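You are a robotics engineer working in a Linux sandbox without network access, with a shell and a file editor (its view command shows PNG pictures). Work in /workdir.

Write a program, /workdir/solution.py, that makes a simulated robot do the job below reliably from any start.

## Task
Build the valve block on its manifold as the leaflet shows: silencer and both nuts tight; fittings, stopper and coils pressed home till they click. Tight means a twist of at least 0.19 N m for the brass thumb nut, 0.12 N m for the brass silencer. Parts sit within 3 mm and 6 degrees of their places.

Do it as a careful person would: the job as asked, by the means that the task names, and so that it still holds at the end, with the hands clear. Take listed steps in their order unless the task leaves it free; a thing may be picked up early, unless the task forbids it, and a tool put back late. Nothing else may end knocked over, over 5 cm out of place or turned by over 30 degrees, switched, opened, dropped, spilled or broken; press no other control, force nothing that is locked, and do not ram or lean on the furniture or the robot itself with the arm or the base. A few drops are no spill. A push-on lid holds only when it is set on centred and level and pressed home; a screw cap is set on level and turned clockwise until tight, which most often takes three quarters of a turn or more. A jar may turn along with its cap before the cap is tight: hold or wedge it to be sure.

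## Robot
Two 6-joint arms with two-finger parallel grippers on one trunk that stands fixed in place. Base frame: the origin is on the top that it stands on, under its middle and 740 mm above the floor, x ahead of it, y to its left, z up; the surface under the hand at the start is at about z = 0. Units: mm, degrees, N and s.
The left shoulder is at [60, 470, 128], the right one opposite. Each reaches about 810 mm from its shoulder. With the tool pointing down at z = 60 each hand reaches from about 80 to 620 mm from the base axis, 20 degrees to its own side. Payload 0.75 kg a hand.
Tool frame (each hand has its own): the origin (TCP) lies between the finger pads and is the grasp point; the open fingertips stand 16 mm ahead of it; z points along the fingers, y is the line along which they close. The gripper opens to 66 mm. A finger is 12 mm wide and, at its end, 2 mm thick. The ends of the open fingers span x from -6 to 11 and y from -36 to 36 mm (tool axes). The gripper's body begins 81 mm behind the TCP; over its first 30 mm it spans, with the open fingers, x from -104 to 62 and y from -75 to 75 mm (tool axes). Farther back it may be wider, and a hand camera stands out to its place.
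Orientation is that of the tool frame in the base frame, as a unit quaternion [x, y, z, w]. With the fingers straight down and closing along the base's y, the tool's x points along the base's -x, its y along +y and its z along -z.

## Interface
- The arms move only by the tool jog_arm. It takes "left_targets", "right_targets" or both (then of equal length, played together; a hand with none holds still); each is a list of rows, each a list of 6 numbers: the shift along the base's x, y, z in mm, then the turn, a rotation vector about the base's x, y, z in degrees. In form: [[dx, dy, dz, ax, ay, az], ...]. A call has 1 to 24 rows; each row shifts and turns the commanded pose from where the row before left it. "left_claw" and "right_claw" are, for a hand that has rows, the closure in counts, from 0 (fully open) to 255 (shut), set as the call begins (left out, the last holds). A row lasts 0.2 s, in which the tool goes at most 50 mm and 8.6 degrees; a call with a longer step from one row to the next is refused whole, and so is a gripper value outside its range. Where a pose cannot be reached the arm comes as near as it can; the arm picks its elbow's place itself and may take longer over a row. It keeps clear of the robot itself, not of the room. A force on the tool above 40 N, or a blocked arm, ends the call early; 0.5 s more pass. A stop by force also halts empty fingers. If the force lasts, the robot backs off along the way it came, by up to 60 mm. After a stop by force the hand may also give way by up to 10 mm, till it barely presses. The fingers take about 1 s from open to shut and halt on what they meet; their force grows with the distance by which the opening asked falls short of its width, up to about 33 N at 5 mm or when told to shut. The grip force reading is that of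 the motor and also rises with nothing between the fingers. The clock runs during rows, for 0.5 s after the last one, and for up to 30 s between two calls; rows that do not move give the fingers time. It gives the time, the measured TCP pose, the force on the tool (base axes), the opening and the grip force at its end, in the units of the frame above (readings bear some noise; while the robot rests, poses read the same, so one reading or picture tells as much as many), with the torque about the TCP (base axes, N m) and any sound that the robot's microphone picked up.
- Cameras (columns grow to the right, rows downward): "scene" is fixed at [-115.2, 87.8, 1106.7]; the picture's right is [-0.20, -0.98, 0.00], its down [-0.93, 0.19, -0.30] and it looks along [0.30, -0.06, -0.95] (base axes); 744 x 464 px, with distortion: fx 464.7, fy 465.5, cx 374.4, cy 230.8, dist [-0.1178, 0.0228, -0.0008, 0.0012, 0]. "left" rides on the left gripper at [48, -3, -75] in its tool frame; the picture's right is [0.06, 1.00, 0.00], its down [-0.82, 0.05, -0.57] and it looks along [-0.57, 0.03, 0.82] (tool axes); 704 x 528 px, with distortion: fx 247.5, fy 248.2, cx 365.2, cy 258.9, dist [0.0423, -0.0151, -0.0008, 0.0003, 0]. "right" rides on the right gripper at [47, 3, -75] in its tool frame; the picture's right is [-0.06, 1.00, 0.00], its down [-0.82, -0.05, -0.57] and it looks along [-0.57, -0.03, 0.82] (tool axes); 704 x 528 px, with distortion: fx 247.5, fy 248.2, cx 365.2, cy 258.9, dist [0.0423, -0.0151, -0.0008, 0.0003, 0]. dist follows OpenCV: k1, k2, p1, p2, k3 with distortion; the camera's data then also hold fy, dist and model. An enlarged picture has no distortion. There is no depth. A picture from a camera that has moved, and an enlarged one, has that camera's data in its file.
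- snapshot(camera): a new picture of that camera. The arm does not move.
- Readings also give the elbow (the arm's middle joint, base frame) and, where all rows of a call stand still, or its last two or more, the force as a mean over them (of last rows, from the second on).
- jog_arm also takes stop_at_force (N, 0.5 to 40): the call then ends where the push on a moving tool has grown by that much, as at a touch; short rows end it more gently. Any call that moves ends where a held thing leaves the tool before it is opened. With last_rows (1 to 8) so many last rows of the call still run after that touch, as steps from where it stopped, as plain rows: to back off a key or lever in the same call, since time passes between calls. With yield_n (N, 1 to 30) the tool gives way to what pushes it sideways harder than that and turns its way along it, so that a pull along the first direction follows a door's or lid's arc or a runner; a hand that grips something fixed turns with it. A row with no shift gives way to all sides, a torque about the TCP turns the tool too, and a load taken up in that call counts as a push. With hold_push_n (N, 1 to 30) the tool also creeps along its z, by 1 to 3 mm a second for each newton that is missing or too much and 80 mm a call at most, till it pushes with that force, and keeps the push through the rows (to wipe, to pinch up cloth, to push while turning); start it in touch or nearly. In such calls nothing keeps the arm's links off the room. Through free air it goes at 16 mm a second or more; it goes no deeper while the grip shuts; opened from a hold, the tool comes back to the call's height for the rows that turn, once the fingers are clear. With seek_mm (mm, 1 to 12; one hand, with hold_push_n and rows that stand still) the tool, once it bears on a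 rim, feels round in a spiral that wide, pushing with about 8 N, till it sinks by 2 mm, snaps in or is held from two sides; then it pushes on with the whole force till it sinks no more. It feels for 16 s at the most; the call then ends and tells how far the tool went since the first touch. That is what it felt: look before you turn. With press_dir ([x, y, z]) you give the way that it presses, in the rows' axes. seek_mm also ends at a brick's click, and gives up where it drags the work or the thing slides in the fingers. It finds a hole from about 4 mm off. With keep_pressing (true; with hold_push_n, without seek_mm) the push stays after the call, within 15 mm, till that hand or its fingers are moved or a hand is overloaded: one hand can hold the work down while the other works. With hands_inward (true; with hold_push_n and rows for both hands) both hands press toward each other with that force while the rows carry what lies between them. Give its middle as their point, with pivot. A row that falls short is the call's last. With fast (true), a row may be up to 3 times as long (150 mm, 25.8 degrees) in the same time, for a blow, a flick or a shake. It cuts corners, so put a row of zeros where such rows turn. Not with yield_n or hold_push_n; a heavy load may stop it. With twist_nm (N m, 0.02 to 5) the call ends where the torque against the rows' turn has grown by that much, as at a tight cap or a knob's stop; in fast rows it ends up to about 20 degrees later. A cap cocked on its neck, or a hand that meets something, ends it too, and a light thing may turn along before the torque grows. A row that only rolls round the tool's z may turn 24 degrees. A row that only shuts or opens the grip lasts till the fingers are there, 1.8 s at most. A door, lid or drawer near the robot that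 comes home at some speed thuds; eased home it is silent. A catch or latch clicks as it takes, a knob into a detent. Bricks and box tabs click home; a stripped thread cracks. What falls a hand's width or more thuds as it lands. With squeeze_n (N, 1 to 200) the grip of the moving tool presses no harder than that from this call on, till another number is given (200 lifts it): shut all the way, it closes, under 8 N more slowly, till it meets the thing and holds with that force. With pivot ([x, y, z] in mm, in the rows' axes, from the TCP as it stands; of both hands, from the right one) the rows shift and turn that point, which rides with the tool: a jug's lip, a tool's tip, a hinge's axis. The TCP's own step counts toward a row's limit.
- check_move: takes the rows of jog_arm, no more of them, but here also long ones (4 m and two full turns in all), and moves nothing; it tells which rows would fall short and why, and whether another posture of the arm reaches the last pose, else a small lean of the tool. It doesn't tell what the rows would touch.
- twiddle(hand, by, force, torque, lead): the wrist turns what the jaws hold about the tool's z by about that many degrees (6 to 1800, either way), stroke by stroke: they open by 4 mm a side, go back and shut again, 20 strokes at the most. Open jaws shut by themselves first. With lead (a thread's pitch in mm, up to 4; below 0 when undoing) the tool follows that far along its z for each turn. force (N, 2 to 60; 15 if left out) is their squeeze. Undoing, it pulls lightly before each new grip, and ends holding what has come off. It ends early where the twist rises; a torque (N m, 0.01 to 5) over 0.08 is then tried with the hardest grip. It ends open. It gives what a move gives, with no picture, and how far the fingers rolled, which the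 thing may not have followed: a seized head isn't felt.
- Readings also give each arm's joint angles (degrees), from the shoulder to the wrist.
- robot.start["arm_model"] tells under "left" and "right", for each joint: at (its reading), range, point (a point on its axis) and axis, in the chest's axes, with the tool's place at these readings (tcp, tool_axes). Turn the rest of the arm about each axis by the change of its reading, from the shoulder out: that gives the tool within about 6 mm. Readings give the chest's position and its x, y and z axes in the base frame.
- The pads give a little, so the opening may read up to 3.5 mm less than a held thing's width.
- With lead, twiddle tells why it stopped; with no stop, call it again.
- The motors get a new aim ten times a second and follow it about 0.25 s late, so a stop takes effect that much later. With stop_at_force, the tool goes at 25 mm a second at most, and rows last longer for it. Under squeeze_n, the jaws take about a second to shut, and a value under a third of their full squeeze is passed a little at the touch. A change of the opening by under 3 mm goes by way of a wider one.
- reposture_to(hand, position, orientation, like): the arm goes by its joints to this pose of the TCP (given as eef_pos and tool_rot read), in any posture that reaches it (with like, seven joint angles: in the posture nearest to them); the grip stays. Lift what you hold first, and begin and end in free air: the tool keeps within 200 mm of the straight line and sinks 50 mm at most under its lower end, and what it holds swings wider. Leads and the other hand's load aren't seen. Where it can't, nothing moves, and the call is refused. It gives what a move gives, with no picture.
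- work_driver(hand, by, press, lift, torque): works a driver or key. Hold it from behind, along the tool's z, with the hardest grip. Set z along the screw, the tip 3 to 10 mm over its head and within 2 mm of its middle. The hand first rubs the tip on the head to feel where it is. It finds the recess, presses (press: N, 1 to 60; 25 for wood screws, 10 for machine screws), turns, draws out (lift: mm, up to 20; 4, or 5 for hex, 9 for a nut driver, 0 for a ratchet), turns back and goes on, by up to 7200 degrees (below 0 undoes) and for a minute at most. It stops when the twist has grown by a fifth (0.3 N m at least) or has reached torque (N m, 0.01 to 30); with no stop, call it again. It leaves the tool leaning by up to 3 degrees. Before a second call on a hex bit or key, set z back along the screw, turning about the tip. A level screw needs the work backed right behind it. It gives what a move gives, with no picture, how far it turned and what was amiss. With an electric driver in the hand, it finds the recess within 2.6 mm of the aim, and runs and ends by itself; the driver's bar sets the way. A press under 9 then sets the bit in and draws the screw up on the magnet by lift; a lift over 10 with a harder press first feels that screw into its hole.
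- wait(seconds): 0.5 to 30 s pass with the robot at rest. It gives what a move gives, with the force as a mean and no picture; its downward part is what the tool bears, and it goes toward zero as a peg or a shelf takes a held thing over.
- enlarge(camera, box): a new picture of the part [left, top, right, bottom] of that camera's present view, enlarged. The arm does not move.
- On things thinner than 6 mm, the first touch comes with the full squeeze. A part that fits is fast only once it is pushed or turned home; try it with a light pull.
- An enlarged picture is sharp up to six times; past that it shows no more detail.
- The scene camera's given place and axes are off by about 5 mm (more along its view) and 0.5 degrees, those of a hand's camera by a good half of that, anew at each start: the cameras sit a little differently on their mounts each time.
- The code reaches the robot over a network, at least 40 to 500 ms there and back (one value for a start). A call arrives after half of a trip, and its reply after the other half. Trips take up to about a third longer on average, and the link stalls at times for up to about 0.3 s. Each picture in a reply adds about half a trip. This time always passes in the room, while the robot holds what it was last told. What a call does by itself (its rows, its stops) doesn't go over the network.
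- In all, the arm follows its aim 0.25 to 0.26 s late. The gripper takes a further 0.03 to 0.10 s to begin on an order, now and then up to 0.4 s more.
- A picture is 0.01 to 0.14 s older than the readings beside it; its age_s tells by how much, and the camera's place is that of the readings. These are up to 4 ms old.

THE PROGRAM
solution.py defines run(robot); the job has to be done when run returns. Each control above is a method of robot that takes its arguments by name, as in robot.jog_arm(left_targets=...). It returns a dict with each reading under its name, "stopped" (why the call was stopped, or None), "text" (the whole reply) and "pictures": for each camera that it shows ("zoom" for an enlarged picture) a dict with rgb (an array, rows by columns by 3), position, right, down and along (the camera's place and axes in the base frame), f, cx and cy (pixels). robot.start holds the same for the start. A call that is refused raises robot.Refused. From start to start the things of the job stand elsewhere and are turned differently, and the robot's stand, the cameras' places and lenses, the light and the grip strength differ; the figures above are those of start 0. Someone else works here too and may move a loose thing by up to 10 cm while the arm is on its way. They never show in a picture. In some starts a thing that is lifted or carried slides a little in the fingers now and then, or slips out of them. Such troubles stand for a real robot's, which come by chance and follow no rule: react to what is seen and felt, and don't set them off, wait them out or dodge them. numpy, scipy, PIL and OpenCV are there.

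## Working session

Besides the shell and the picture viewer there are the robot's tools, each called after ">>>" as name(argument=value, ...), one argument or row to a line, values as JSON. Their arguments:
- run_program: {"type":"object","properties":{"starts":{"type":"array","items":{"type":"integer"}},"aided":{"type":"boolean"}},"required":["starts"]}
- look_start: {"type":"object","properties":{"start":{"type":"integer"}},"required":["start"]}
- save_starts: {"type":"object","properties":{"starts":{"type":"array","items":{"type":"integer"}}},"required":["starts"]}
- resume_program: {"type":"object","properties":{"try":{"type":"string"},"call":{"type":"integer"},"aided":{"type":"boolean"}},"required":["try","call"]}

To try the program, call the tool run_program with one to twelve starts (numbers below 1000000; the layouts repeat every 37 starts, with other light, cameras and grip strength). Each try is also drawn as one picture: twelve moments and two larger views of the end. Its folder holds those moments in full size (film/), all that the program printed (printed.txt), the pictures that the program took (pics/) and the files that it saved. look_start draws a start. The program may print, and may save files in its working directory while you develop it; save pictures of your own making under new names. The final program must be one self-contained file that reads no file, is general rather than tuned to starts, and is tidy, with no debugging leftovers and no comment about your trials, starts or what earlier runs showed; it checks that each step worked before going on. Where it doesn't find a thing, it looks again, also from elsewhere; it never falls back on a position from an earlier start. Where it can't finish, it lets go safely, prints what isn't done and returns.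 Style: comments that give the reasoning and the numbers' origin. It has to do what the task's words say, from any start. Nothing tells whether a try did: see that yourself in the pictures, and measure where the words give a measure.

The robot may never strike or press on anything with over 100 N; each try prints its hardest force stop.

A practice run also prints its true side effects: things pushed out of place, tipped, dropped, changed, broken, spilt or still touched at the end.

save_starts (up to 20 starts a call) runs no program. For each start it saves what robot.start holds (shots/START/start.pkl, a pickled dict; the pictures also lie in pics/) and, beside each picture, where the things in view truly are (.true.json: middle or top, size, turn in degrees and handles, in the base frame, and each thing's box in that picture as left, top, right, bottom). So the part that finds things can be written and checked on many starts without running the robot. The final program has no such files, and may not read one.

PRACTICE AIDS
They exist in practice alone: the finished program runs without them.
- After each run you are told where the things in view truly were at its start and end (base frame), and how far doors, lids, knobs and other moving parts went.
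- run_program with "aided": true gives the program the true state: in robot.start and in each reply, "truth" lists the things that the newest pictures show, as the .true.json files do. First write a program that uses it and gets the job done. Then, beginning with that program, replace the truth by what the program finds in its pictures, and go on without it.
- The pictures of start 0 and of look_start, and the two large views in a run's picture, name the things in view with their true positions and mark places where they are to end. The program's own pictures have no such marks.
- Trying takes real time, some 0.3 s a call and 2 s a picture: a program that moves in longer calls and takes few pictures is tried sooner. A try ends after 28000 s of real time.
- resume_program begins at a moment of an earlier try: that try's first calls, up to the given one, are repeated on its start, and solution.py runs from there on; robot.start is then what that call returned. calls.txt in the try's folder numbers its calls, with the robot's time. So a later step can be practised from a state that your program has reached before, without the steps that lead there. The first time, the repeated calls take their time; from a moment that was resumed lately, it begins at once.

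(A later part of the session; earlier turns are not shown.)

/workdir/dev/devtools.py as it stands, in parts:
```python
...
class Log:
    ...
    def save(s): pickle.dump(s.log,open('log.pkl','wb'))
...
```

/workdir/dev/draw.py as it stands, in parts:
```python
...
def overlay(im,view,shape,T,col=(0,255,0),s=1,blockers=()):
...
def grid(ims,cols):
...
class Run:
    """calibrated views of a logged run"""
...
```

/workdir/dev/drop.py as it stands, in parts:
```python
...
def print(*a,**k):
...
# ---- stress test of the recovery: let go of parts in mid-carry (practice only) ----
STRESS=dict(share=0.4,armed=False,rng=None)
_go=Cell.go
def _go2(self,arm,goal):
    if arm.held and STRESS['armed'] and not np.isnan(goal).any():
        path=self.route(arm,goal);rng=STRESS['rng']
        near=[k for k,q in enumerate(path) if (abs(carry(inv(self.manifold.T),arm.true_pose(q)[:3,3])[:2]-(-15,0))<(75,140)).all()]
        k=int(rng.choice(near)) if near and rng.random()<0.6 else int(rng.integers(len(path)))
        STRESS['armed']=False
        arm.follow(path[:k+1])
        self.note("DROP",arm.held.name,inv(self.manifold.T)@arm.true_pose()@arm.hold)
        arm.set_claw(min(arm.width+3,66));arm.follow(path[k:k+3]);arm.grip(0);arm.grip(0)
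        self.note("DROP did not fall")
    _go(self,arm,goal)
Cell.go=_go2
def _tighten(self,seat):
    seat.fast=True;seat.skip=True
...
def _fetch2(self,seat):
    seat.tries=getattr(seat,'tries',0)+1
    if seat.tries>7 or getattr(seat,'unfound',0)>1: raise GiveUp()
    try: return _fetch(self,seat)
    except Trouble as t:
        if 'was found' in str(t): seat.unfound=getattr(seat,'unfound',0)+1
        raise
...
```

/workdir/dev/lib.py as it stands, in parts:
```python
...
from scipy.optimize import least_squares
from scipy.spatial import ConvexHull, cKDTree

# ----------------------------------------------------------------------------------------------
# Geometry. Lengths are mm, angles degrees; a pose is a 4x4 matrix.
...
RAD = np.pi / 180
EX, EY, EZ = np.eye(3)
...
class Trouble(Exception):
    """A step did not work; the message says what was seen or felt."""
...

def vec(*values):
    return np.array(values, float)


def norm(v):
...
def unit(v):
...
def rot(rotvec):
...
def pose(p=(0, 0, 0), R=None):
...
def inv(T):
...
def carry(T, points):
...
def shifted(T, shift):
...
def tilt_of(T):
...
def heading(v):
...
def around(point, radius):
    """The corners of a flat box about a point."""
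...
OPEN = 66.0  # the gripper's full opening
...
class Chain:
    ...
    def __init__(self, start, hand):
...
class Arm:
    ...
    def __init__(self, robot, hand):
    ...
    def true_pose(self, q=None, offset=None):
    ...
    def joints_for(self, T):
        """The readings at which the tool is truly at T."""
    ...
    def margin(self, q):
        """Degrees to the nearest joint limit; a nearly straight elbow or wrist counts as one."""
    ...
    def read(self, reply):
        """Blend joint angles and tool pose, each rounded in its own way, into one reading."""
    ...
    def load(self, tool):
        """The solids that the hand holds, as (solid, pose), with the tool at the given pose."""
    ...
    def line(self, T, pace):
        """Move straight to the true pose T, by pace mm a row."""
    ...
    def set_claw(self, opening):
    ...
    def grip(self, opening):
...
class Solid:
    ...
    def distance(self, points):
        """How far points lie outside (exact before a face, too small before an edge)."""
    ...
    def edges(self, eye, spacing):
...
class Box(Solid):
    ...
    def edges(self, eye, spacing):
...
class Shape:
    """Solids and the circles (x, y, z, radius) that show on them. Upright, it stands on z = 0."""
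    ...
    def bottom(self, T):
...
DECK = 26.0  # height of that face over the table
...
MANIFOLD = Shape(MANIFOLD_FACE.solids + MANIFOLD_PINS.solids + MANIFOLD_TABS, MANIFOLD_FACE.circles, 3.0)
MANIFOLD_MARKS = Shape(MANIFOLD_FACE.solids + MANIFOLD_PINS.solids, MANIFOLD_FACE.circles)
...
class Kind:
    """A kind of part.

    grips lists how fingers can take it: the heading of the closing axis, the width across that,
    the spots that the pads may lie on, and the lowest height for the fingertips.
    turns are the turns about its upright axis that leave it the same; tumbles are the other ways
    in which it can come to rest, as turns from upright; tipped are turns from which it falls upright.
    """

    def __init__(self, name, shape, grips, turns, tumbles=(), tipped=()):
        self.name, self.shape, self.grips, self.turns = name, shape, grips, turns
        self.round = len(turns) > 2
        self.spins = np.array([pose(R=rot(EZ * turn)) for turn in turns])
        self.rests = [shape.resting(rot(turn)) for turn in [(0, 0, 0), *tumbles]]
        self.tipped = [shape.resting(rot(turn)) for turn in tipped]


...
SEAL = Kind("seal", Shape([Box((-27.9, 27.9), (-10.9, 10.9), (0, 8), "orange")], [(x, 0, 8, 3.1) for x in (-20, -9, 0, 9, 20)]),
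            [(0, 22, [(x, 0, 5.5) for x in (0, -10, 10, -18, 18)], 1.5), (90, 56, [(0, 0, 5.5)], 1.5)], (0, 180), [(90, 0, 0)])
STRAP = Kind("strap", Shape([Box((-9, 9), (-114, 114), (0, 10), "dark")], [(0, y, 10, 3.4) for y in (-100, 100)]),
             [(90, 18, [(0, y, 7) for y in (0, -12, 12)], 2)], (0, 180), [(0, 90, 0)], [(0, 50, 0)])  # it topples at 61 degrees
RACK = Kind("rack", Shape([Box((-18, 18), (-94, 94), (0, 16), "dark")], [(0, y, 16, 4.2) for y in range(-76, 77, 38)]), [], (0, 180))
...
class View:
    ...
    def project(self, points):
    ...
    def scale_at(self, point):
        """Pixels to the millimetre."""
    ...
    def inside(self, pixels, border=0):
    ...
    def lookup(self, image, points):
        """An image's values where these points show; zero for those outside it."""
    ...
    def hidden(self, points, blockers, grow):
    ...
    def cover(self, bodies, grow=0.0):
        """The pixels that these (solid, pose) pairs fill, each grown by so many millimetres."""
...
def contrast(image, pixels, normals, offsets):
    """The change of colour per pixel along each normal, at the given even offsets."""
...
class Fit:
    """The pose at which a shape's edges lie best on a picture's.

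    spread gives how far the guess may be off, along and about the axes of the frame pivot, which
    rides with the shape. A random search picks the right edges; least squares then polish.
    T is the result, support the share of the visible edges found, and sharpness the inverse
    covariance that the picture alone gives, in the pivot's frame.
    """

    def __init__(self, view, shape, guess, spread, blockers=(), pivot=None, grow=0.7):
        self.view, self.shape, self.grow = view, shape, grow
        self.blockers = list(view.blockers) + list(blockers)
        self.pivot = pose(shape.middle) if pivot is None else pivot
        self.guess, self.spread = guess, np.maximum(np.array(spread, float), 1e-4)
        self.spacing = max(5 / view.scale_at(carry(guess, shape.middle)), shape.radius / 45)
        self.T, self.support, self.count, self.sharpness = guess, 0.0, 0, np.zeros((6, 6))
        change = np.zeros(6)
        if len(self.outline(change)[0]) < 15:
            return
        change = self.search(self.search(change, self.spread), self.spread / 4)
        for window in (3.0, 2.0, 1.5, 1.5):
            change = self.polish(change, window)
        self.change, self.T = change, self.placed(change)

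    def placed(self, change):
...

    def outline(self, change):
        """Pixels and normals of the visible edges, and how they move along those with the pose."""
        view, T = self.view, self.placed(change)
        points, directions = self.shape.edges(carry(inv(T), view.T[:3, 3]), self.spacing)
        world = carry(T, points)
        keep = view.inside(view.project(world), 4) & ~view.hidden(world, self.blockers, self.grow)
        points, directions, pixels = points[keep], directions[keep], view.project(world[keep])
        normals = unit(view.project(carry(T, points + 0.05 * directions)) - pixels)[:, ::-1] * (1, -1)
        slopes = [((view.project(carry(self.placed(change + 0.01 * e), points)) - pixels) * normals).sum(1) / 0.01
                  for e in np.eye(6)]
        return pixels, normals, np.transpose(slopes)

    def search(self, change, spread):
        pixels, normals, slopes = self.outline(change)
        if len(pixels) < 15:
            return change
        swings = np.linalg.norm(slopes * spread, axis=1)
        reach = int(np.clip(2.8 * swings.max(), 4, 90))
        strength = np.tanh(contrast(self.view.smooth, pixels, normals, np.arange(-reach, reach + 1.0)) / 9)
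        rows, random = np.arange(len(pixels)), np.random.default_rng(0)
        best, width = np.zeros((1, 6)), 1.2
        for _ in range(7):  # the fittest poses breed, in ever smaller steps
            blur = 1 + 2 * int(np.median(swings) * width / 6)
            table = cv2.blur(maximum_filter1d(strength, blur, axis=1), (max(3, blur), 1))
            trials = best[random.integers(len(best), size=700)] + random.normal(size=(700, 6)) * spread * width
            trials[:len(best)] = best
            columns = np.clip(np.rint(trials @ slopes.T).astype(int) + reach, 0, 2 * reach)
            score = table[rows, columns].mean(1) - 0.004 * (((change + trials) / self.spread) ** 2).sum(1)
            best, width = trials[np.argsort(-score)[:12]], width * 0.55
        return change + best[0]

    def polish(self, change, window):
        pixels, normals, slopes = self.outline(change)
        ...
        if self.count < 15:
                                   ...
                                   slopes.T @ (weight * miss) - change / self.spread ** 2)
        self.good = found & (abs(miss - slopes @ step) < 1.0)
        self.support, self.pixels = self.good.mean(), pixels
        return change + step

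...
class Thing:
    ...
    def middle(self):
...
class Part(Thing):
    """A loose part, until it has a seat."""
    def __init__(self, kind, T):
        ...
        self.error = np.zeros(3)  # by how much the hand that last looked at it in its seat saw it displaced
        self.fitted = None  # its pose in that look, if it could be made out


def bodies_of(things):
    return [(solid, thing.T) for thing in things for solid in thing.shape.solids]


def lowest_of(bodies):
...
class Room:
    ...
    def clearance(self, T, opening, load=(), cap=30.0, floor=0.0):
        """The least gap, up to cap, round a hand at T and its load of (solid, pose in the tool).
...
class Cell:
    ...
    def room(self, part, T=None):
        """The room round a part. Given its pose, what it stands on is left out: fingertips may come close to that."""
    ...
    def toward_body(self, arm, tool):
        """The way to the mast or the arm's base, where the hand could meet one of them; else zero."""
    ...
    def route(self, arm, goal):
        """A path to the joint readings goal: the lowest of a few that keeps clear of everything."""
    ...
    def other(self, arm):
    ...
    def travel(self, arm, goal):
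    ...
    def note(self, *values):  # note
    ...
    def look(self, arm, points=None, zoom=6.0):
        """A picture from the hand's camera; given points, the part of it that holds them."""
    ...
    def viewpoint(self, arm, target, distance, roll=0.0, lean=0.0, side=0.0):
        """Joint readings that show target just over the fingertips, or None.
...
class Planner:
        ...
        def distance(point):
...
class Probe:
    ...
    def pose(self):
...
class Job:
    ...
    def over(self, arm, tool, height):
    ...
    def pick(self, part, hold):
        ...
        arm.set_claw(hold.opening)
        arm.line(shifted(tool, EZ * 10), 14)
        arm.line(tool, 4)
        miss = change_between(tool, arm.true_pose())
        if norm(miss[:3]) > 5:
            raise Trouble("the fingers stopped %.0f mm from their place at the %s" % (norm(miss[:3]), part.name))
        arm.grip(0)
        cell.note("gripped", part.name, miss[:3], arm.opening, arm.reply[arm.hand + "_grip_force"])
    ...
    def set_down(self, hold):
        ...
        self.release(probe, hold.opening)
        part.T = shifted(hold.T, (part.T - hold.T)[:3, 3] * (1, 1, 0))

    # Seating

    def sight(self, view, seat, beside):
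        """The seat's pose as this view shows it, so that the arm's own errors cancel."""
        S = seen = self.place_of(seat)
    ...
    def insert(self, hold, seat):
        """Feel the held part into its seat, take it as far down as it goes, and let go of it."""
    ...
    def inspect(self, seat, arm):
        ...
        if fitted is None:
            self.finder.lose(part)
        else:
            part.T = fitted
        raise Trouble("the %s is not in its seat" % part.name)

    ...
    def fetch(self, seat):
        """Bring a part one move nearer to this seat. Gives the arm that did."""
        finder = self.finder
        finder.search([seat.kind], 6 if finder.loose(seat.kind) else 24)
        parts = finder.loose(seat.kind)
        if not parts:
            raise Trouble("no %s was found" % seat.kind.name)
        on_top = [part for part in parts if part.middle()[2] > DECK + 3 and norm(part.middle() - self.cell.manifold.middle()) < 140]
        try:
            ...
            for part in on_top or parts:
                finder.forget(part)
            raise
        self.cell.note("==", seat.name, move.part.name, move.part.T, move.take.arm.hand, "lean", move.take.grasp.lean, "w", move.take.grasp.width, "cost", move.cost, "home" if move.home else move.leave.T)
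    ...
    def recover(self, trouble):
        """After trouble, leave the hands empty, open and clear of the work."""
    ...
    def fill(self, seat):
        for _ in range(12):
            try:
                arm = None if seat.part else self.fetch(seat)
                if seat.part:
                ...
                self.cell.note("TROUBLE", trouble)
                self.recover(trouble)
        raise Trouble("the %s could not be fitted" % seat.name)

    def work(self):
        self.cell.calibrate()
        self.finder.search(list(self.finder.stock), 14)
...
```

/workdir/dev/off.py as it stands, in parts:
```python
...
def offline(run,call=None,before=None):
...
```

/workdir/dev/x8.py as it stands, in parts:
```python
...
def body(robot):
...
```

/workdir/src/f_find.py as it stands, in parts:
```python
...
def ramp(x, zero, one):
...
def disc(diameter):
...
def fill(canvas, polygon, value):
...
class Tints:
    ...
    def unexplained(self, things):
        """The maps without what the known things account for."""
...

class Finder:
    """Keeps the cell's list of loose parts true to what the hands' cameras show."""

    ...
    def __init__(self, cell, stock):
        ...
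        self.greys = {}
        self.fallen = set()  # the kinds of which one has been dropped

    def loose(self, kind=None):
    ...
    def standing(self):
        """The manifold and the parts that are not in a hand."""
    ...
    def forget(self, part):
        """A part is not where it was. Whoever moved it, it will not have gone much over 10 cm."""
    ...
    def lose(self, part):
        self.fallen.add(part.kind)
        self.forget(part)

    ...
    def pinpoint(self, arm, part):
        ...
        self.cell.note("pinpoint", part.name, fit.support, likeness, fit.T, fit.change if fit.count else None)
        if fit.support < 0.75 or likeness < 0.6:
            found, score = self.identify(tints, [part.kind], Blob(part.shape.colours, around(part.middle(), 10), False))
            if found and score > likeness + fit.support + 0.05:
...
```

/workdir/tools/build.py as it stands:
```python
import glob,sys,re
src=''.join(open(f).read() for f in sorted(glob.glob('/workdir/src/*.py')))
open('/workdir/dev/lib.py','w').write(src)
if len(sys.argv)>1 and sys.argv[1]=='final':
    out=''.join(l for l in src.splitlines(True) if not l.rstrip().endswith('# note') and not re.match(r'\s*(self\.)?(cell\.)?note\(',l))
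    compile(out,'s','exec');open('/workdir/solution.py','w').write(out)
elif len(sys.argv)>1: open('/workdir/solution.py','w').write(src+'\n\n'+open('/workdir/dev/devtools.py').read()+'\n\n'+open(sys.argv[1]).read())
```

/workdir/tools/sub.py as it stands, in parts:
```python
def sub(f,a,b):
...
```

```bash
cd /workdir; cp -r src bak/src_030pre; cat tools/sub.py; python3 - <<'E'
import sys
sys.path.insert(0,'/workdir/tools'); from sub import sub
# --- Fit on several views
sub('d_vision','''    """The pose at which a shape's edges lie best on a picture's.
''','''    """The pose at which a shape's edges lie best on those of a picture, and of any further ones.
''')
sub('d_vision','''    def __init__(self, view, shape, guess, spread, blockers=(), pivot=None, grow=0.7):
        self.view, self.shape, self.grow = view, shape, grow
        self.blockers = list(view.blockers) + list(blockers)
''','''    def __init__(self, view, shape, guess, spread, blockers=(), pivot=None, grow=0.7, further=()):
        self.view, self.views, self.shape, self.blockers, self.grow = view, [view, *further], shape, list(blockers), grow
''')
sub('d_vision','''        if len(self.outline(change)[0]) < 15:
            return
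        change = self.search(self.search(change, self.spread), self.spread / 4)
''','''        if len(self.outlines(change)[1]) < 15:
            return
        change = self.search(self.search(change, self.spread), self.spread / 4)
''')
sub('d_vision','''    def outline(self, change):
        """Pixels and normals of the visible edges, and how they move along those with the pose."""
        view, T = self.view, self.placed(change)
        points, directions = self.shape.edges(carry(inv(T), view.T[:3, 3]), self.spacing)
        world = carry(T, points)
        keep = view.inside(view.project(world), 4) & ~view.hidden(world, self.blockers, self.grow)
        points, directions, pixels = points[keep], directions[keep], view.project(world[keep])
        normals = unit(view.project(carry(T, points + 0.05 * directions)) - pixels)[:, ::-1] * (1, -1)
        slopes = [((view.project(carry(self.placed(change + 0.01 * e), points)) - pixels) * normals).sum(1) / 0.01
                  for e in np.eye(6)]
        return pixels, normals, np.transpose(slopes)

    def search(self, change, spread):
        pixels, normals, slopes = self.outline(change)
        if len(pixels) < 15:
            return change
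        swings = np.linalg.norm(slopes * spread, axis=1)
        reach = int(np.clip(2.8 * swings.max(), 4, 90))
        strength = np.tanh(contrast(self.view.smooth, pixels, normals, np.arange(-reach, reach + 1.0)) / 9)
        rows, random = np.arange(len(pixels)), np.random.default_rng(0)
''','''    def outlines(self, change):
        """(view, pixels, normals) of the visible edges, and how all those pixels move along their normals with the pose."""
        T, outlines, slopes = self.placed(change), [], []
        for view in self.views:
            points, directions = self.shape.edges(carry(inv(T), view.T[:3, 3]), self.spacing)
            world = carry(T, points)
            keep = view.inside(view.project(world), 4) & ~view.hidden(world, view.blockers + self.blockers, self.grow)
            points, directions, pixels = points[keep], directions[keep], view.project(world[keep])
            normals = unit(view.project(carry(T, points + 0.05 * directions)) - pixels)[:, ::-1] * (1, -1)
            outlines += [(view, pixels, normals)] if keep.any() else []
            slopes.append([((view.project(carry(self.placed(change + 0.01 * e), points)) - pixels) * normals).sum(1) / 0.01
                           for e in np.eye(6)])
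        return outlines, np.hstack(slopes).T

    def search(self, change, spread):
        outlines, slopes = self.outlines(change)
        if len(slopes) < 15:
            return change
        swings = np.linalg.norm(slopes * spread, axis=1)
        reach = int(np.clip(2.8 * swings.max(), 4, 90))
        offsets = np.arange(-reach, reach + 1.0)
        strength = np.tanh(np.vstack([contrast(view.smooth, *edges, offsets) for view, *edges in outlines]) / 9)
        rows, random = np.arange(len(slopes)), np.random.default_rng(0)
''')
sub('d_vision','''        pixels, normals, slopes = self.outline(change)
        self.count = len(pixels)
        if self.count < 15:
            return change
        offsets = np.arange(-window - 1, window + 1.01, 0.5)
        strength, seeming = (contrast(image, pixels, normals, offsets) for image in (self.view.light, self.view.smooth))
''','''        outlines, slopes = self.outlines(change)
        self.count = len(slopes)
        if self.count < 15:
            return change
        offsets = np.arange(-window - 1, window + 1.01, 0.5)
        strength = np.vstack([contrast(view.light, *edges, offsets) for view, *edges in outlines])
        seeming = np.vstack([contrast(view.smooth, *edges, offsets) for view, *edges in outlines])
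''')
sub('d_vision','''        self.good = found & (abs(miss - slopes @ step) < 1.0)
        self.support, self.pixels = self.good.mean(), pixels
''','''        self.support = (found & (abs(miss - slopes @ step) < 1.0)).mean()
''')
# --- seal may be tipped
sub('c_shapes','''(0, 180), [(90, 0, 0)])
STRAP''','''(0, 180), [(90, 0, 0)], [(45, 0, 0)])
STRAP''')
sub('c_shapes''''''',''', [(0, 90, 0)], [(0, 50, 0)])  # it topples at 61 degrees''',''', [(0, 90, 0)], [(0, 50, 0)])''')
sub('c_shapes','''tipped are turns from which it falls upright.''','''tipped are turns from which it falls upright,
    well short of its balance (70 degrees for a seal, 61 for the strap).''')
# --- pick along slanted pads
sub('i_job','''        arm.line(shifted(tool, EZ * 10), 14)
        arm.line(tool, 4)
        miss = change''','''        slant = tool[2, 1]  # pads that stand aslant come in along their own plane
        arm.line(shifted(tool, unit(EZ - slant * tool[:3, 1]) * (10 + 40 * abs(slant))), 14)
        arm.line(tool, 4)
        miss = change''')
E
grep -n "\.good\|\.pixels\|\.outline(" src/*.py
```

```text
def sub(f,a,b):
    f='/workdir/src/'+f+'.py';s=open(f).read();assert s.count(a)==1,(f,a,s.count(a));open(f,'w').write(s.replace(a,b))
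```

```bash
cd /workdir; python3 - <<'E'
import sys
sys.path.insert(0,'/workdir/tools'); from sub import sub
sub('a_geometry','''from scipy.spatial import ConvexHull, cKDTree
''','''from scipy.spatial import ConvexHull, cKDTree
from scipy.spatial.transform import Rotation
''')
sub('a_geometry','''def vec(*values):''','''class Missing(Trouble):
    """A part is nowhere to be seen."""


def vec(*values):''')
sub('e_cell','''        self.fitted = None  # its pose in that look, if it could be made out
''','''        self.fitted = None  # its pose in that look, if it could be made out

    def askew(self):
        """Whether it lies on the work or leans on something."""
        ups = (np.array(self.kind.rests)[:, None] @ self.kind.spins)[..., 2, :3]
        return self.shape.bottom(self.T) > DECK - 4 or (ups @ self.T[2, :3]).max() < np.cos(10 * RAD)
''')
sub('f_find','''class Finder:
''','''class Study:
    """The search, in several views at once, for a part that may lie anyhow within REACH of a centre.

    Random poses are bred to fit its colour; the edges then decide between the best of them.
    """

    REACH = 100

    def __init__(self, kind, centre, all_tints, known):
        self.kind, self.centre, self.tints, self.bodies = kind, centre, all_tints, bodies_of(known)
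        self.views, self.random = [tints.view for tints in all_tints], np.random.default_rng(0)
        # A colour counts fully where nothing known explains it. Something counts where the part could be hidden.
        self.maps = []
        for tints in all_tints:
            fresh = tints.unexplained(known)
            hidden = tints.view.cover([body for body in self.bodies if body[0] is not MANIFOLD.solids[0]]) | ~tints.clear
            layers = [np.maximum(fresh[colour], 0.6 * tints.maps[colour]) for colour in kind.shape.colours]
            self.maps.append(np.max(layers + [0.3 * hidden], 0).astype(np.float32))
        self.corner, self.heights = centre[:2] - 250, np.zeros((500, 500), np.float32)  # of the known things, by the millimetre
        for corners in sorted((carry(T, solid.corners) for solid, T in self.bodies), key=lambda corners: corners[:, 2].max()):
            fill(self.heights, cv2.convexHull((corners[:, :2] - self.corner).astype(np.float32))[:, 0], corners[:, 2].max())
        self.heights = cv2.erode(self.heights, disc(3))
        bulk = Shape([solid for solid in kind.shape.solids if solid.colour], spacing=2.0)
        self.middle, self.half = bulk.middle, np.ptp(bulk.corners, axis=0) / 2
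        coloured, whole = (self.random.choice(shape.skin, 70) - bulk.middle for shape in (bulk, kind.shape))
        self.probes = (coloured * (1 - 0.7 / self.half), coloured * (1 + 3 / self.half), whole)

    def colour_at(self, points):
        return np.mean([view.lookup(image, points) for view, image in zip(self.views, self.maps)], 0)

    def scores(self, middles, turns):
        """Colour within the part and none round it; and it must neither sink into anything nor float."""
        within, beyond, skin = (middles[:, None] + points @ turns.transpose(0, 2, 1) for points in self.probes)
        cells = np.clip(skin[..., :2] - self.corner, 0, 499).astype(int)
        gaps = skin[..., 2] - self.heights[cells[..., 1], cells[..., 0]]
        return (self.colour_at(within) - 0.5 * self.colour_at(beyond) - (gaps < -3)).mean(1) - 0.3 * ramp(gaps.min(1), 3, 15)

    def breed(self):
        """Poses that fit the colours, the best first. In each round the better half go on, with twice the children each."""
        random, count, lever = self.random, 2048, np.sqrt(self.half @ self.half - self.half ** 2)
        spots = random.uniform((*(self.centre[:2] - self.REACH), 0), (*(self.centre[:2] + self.REACH), 100), (200000, 3))
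        cells = (spots[:, :2] - self.corner).astype(int)
        chance = self.colour_at(spots) ** 6 * (spots[:, 2] > self.heights[cells[:, 1], cells[:, 0]]) + 1e-9
        middles, turns = random.choice(spots, count, p=chance / chance.sum()), Rotation.random(count, random).as_matrix()
        for step in np.geomspace(6, 0.8, 12):
            steps = random.normal(size=(len(middles), count // len(middles), 6)) * step
            steps[:, 0] = 0
            spins = Rotation.from_rotvec((steps[..., 3:] / lever).reshape(-1, 3)).as_matrix().reshape(len(middles), -1, 3, 3)
            middles, turns = middles[:, None] + steps[..., :3], turns[:, None] @ spins
            scores = self.scores(middles.reshape(-1, 3), turns.reshape(-1, 3, 3)).reshape(len(middles), -1)
            rows = np.argsort(-scores.max(1))[:max(64, len(middles) // 2)]
            middles, turns = middles[rows, scores.argmax(1)[rows]], turns[rows, scores.argmax(1)[rows]]
        return [pose(middle - turn @ self.middle, turn) for middle, turn in zip(middles, turns)]

    def judge(self, T, spread):
        """(score, fit) for a guess that may be off by so many millimetres."""
        shape = self.kind.shape
        angles = np.minimum(spread / np.sqrt(self.half @ self.half - self.half ** 2) / RAD, 15) * (1, 1, not self.kind.round)
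        near = [(solid, at) for solid, at in self.bodies if solid.distance(carry(inv(at) @ T, shape.middle)) < shape.radius + 50]
        fit = Fit(self.views[0], shape, T, (spread, spread, spread, *angles), near, grow=-0.5, further=self.views[1:])
        colours = self.scores(carry(fit.T, self.middle)[None], fit.T[None, :3, :3])[0]
        return fit.support * min(fit.count / 100, 1) + colours, fit

    def best(self):
        """(score, fit) of the likeliest pose. Colour hardly tells which way round a part lies, so each is also turned over."""
        shape, guesses = self.kind.shape, []
        flips = [pose(self.middle, rot(axis * 180)) @ pose(-self.middle) for axis in (EZ * 0, EX, EY, EZ)]
        for T in [T @ flip for T in self.breed() for flip in flips]:
            skin = cKDTree(carry(T, shape.skin))
            if len(guesses) < 20 and all(skin.query(carry(other, shape.corners))[0].max() > 4 for other in guesses):
                guesses.append(T)
        firsts = sorted((self.judge(T, 2.5) for T in guesses), key=lambda result: -result[0])
        return max(firsts[:1] + [self.judge(fit.T, 1.2) for _, fit in firsts[:4]], key=lambda result: result[0])


class Finder:
''')
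sub('f_find','''        self.fallen = set()  # the kinds of which one has been dropped
''','''        self.fallen = {}  # the kinds of which one has fallen, and where it did
''')
sub('f_find','''        self.fallen.add(part.kind)
''','''        self.fallen[part.kind] = part.middle()
''')
sub('f_find','''        if fit.support < 0.75 or likeness < 0.6:
''','''        if fit.support < 0.5 or (fit.support < 0.75 or likeness < 0.6) and not part.askew():
''')
open('/workdir/src/f_find.py','a').write('''
    def study(self, kind, point, guess=None):
        """Look at a place from four sides, and add the part of this kind that lies there. A guess at its pose stands unless it is beaten."""
        cell, M, centre, seen = self.cell, self.cell.manifold.T, vec(*point[:2], 30), []
        arm = min(cell.arms, key=lambda arm: norm(arm.chain.shoulder - centre))
        arm.set_claw(OPEN)
        for lean, side in ((-10, 0), (10, 30), (35, 0), (10, -30)):
            goal = cell.viewpoint(arm, centre, 250, -heading(centre - arm.chain.shoulder), lean, side)
            if goal is not None:
                cell.travel(arm, goal)
                view = cell.look(arm, around(centre, Study.REACH + kind.shape.radius / 4))
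                # The manifold, where it shows, brings the views into line with each other.
                parts = bodies_of([thing for thing in self.standing() if thing is not cell.manifold])
                fit = Fit(view, MANIFOLD_MARKS, M, (1.5, 1.5, 1.5, 0.3, 0.3, 0.3), parts, inv(M) @ pose(centre))
                if fit.support > 0.5 and fit.count > 60:
                    view.T = M @ inv(fit.T) @ view.T
                seen.append(self.tints(arm, view))
        if len(seen) > 1:
            study = Study(kind, centre, seen, self.standing())
            score, fit = study.best()
            bar = 0.9 if guess is None else study.judge(guess, 0.7)[0] + 0.08
            self.cell.note("study", kind.name, len(seen), score, bar, fit.support, fit.count, fit.T)
            guess = fit.T if score > bar else guess
        if guess is not None:
            cell.things.append(Part(kind, guess))

    def find(self, kind):
        """The loose parts of a kind. One that has fallen is sought out first, for it may lie on the work."""
        if kind in self.fallen:
            known, ends = self.loose(kind), [carry(self.cell.manifold.T, (-15, y, 0)) for y in (65, -65)]
            for tries, place in zip((4, 20, 0), [self.fallen[kind]] + sorted(ends, key=lambda end: -norm(end - self.fallen[kind]))):
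                if not self.search([kind], tries):
                    self.study(kind, place)
                    known = known + [part for part in self.loose(kind) if part.askew()]
            for part in [part for part in self.loose(kind) if part not in known]:  # one that touches something may lean on it
                if cKDTree(np.vstack(self.cell.room(part).clouds)).query(carry(part.T, part.shape.skin))[0].min() < 5:
                    self.cell.things.remove(part)
                    self.study(kind, part.middle(), part.T)
        else:
            self.search([kind], 6 if self.loose(kind) else 24)
        if not self.loose(kind):
            raise Missing("no %s was found" % kind.name)
        return self.loose(kind)
''')
sub('i_job','''        finder = self.finder
        finder.search([seat.kind], 6 if finder.loose(seat.kind) else 24)
        parts = finder.loose(seat.kind)
        if not parts:
            raise Trouble("no %s was found" % seat.kind.name)
        on_top''','''        parts = self.finder.find(seat.kind)
        on_top''')
sub('i_job','''                finder.forget(part)
            raise''','''                self.finder.lose(part)
            raise''')
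sub('i_job','''        if norm(miss[:3]) > 5:
            raise''','''        if norm(miss[:3]) > 5:
            self.finder.lose(part)
            raise''')
sub('i_job','''3.5 mm
            raise''','''3.5 mm
            self.finder.lose(part)
            raise''')
sub('i_job','''        part.T = shifted(hold.T, (part.T - hold.T)[:3, 3] * (1, 1, 0))
''','''        part.T = shifted(hold.T, (part.T - hold.T)[:3, 3] * (1, 1, 0))
        if part.askew():  # it was let go tipped, and has fallen flat
            self.finder.lose(part)
        elif tilt_of(part.T) > 30:  # it may roll or topple
            self.finder.fallen[part.kind] = part.middle()
''')
sub('i_job','''        for _ in range(12):
            try:
                arm = None''','''        searches = 0
        for _ in range(16):
            try:
                arm = None''')
sub('i_job','''                self.recover(trouble)
        raise''','''                self.recover(trouble)
                searches += isinstance(trouble, Missing)
                if searches == 3:
                    break
        raise''')
E
python3 tools/build.py; python3 -c "
import sys;sys.path.insert(0,'dev');import lib"
```

```text
(no output)
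```

```bash
cd /workdir; python3 - <<'E'
import sys
sys.path.insert(0,'/workdir/tools'); from sub import sub
sub('f_find','''        if not self.loose(kind):
            raise Missing''','''        if not self.loose(kind):
            self.fallen.setdefault(kind, self.cell.manifold.middle())
            raise Missing''')
sub('i_job','''            part.T = fitted
        raise''','''            part.T, self.finder.fallen[part.kind] = fitted, target
        raise''')
s=open('/workdir/dev/drop.py').read()
s=s.replace('''        path=self.route(arm,goal);rng=STRESS['rng']
''','''        rng=STRESS['rng']
        if rng.random()<STRESS['first']:
            STRESS['armed']=False;T=arm.true_pose()
            for _ in range(8):
                a=rng.uniform(0,7);G=pose(T[:3,3],rot(vec(np.cos(a),np.sin(a),0)*rng.uniform(20,50)*(1 if arm.held.kind is not STRAP else .2))@T[:3,:3])
                if arm.margin(arm.joints_for(G))>5 and self.room(arm.held).clearance(G,arm.opening,arm.load(np.eye(4)))>5 and not self.toward_body(arm,G).any(): arm.line(G,10);break
            self.note("DROP",arm.held.name,inv(self.manifold.T)@arm.true_pose()@arm.hold)
            arm.grip(min(arm.width+6,66));arm.grip(0);arm.grip(0)
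            self.note("DROP did not fall")
        path=self.route(arm,goal)
''').replace("rng.random()<0.6 else","rng.random()<0.9 else").replace("share=0.4,","share=0.45,first=0.4,").replace('SALT=1','SALT=2')
s=s.replace("if 'was found' in str(t)","if isinstance(t,Missing)").replace("getattr(seat,'unfound',0)>1","getattr(seat,'unfound',0)>0")
s+='''
_study=Finder.study
def _study2(self,kind,point,guess=None):
    c0=len(self.cell.robot.log);things=[(t.name,t.T.copy()) for t in self.cell.things]
    _study(self,kind,point,guess)
    pickle.dump(dict(kind=kind.name,point=point,guess=guess,things=things,calls=(c0,len(self.cell.robot.log)),greys={a.hand:g for a,g in self.greys.items()}),open('study_%d.pkl'%c0,'wb'))
    self.cell.robot.save()
Finder.study=_study2
'''
open('/workdir/dev/drop.py','w').write(s)
E
python3 tools/build.py
cat > dev/st0.py <<'E'
# smoke test of Study on any pictures of a run: st0.py RUN kind c1,c2,c3 x y
from off import *
import sys
R,job=offline(sys.argv[1],call=int(sys.argv[3].split(',')[0]));c=job.cell;F=job.finder
kind=next(k for k in F.stock if k.name==sys.argv[2]);calls=list(map(int,sys.argv[3].split(',')));centre=vec(float(sys.argv[4]),float(sys.argv[5]),30)
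p=min(F.loose(kind),key=lambda p:norm(p.middle()-centre));c.things.remove(p);print(p.T.round(1))
seen=[]
for j,pic in enumerate(R.pics):
    if pic[0] in calls:
        v=R.view(j);a=c.arms[v.hand=='right'];a.q=R.A[v.hand].q;seen.append(F.tints(a,v))
t=time.process_time();S=Study(kind,centre,seen,F.standing());print(time.process_time()-t);S.breed();print(time.process_time()-t);score,fit=S.best();print(time.process_time()-t,score,fit.support,fit.count,fit.T.round(1))
save(grid([overlay(v.rgb.copy(),v,kind.shape,fit.T) for v in S.views],2))
E
grep -n "==\|pinpoint" runs/029_start32/notes.txt | sed -n 20,30p; grep -m6 "^c[0-9]* .*blob" runs/029_start32/notes.txt
```

```text
269:c460 t697 cpu47 pinpoint seal 0.99 0.93 @(229.9 3.1 -0.3 h-60 t0) [-1.84  0.49 -0.32 -0.01 -0.09 -0.23]
281:c479 t728 cpu48 == blue valve blue valve @(171.1 -67.7 -2.3 h-153 t1) left lean 0.00 w 56 cost 6.80 home
282:c484 t740 cpu49 pinpoint blue valve 0.64 0.87 @(172.6 -66.4 0.4 h-153 t1) [-1.96 -0.55  2.71  0.24 -0.11  0.42]
301:c504 t775 cpu51 == green valve green valve @(164.3 171.5 -0.1 h35 t0) left lean 0.00 w 22 cost 3.98 home
302:c507 t780 cpu51 pinpoint green valve 0.65 0.88 @(164.8 171.6 0.5 h35 t0) [ 0.51 -0.09  0.6  -0.23 -0.12 -0.09]
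321:c524 t806 cpu53 == yellow valve yellow valve @(187.8 78.4 -0.7 h173 t0) right lean 0.00 w 22 cost 3.93 home
322:c529 t820 cpu53 pinpoint yellow valve 0.82 0.88 @(188.6 80.9 0.0 h173 t0) [-0.49 -2.62  0.78 -0.03  0.21 -0.18]
334:c552 t860 cpu55 == blanking block blanking block @(497.3 -57.4 -2.0 h65 t1) right lean 5.00 w 22 cost 12.48 home
336:c555 t864 cpu55 pinpoint blanking block 0.89 0.96 @(496.3 -59.5 -0.4 h65 t1) [-2.29  0.02  1.62  0.23  0.04  0.11]
348:c573 t892 cpu57 == strap strap @(497.9 272.2 -0.4 h-6 t0) left lean 5.00 w 18 cost 9.81 home
349:c578 t904 cpu57 pinpoint strap 0.94 0.41 @(497.8 272.7 -0.2 h-6 t0) [-0.14  0.56  0.19  0.08  0.   -0.1 ]
c38 t80 cpu10 blob dark [ 276. -301.   15.] 101.27 rack
c39 t80 cpu10 blob black [ 200. -411.   15.] 14.09 None
c40 t80 cpu10 blob red [ 199. -419.   15.] 5.55 None
c41 t80 cpu11 blob red [ 353. -307.   15.] 8.64 None
c42 t80 cpu11 blob orange [ 387. -402.   15.] 20.86 silencer
c43 t80 cpu11 blob blue [ 414. -267.   15.] 10.64 None
```

```bash
cd /workdir/dev; python3 - <<'E'
from draw import *
R=Run('029_start32');p=vec(164.8,171.6,15)
for j,pic in enumerate(R.pics):
    if pic[0]<508:
        v=R.view(j)
        if v.inside(v.project(p),25) and not v.hidden(p[None],v.blockers,15)[0] and v.scale_at(p)>1: print(pic,round(v.scale_at(p),1),unit(v.T[:3,3]-p))
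E
```

```text
(65, 'left', 66.0, 'zoom') 1.4 [0.37 0.37 0.85]
(67, 'left', 66.0, 'zoom') 3.3 [0.37 0.37 0.85]
(68, 'left', 66.0, 'zoom') 3.6 [0.37 0.37 0.85]
(69, 'left', 66.0, 'zoom') 1.4 [0.37 0.37 0.85]
(70, 'left', 66.0, 'zoom') 1.4 [0.37 0.37 0.85]
(71, 'left', 66.0, 'zoom') 1.4 [0.37 0.37 0.85]
(72, 'left', 66.0, 'zoom') 3.1 [0.37 0.37 0.85]
(459, 'right', 66.2, 'right') 1.2 [ 0.3  -0.78  0.55]
(506, 'left', 65.9, 'left') 1.8 [-0.27 -0.18  0.95]
(507, 'left', 65.9, 'zoom') 3.0 [-0.26 -0.18  0.95]
```

```bash
cd /workdir/dev; python3 st0.py 029_start32 "green valve" 459,67,507 150 150
```

```text
[[  0.8  -0.6  -0.  164.3]
 [  0.6   0.8  -0.  171.5]
 [  0.    0.    1.   -0.1]
 [  0.    0.    0.    1. ]]
0.06125696000000003
1.1236699159999999
9.994284753 1.3032576117269632 0.6074498567335244 1047 [[  0.8  -0.6  -0.  164.7]
 [  0.6   0.8  -0.  171.9]
 [  0.    0.    1.    0.6]
 [  0.    0.    0.    1. ]]
```

```bash
cd /workdir; python3 tools/build.py dev/drop.py
```

```text
(no output)
```

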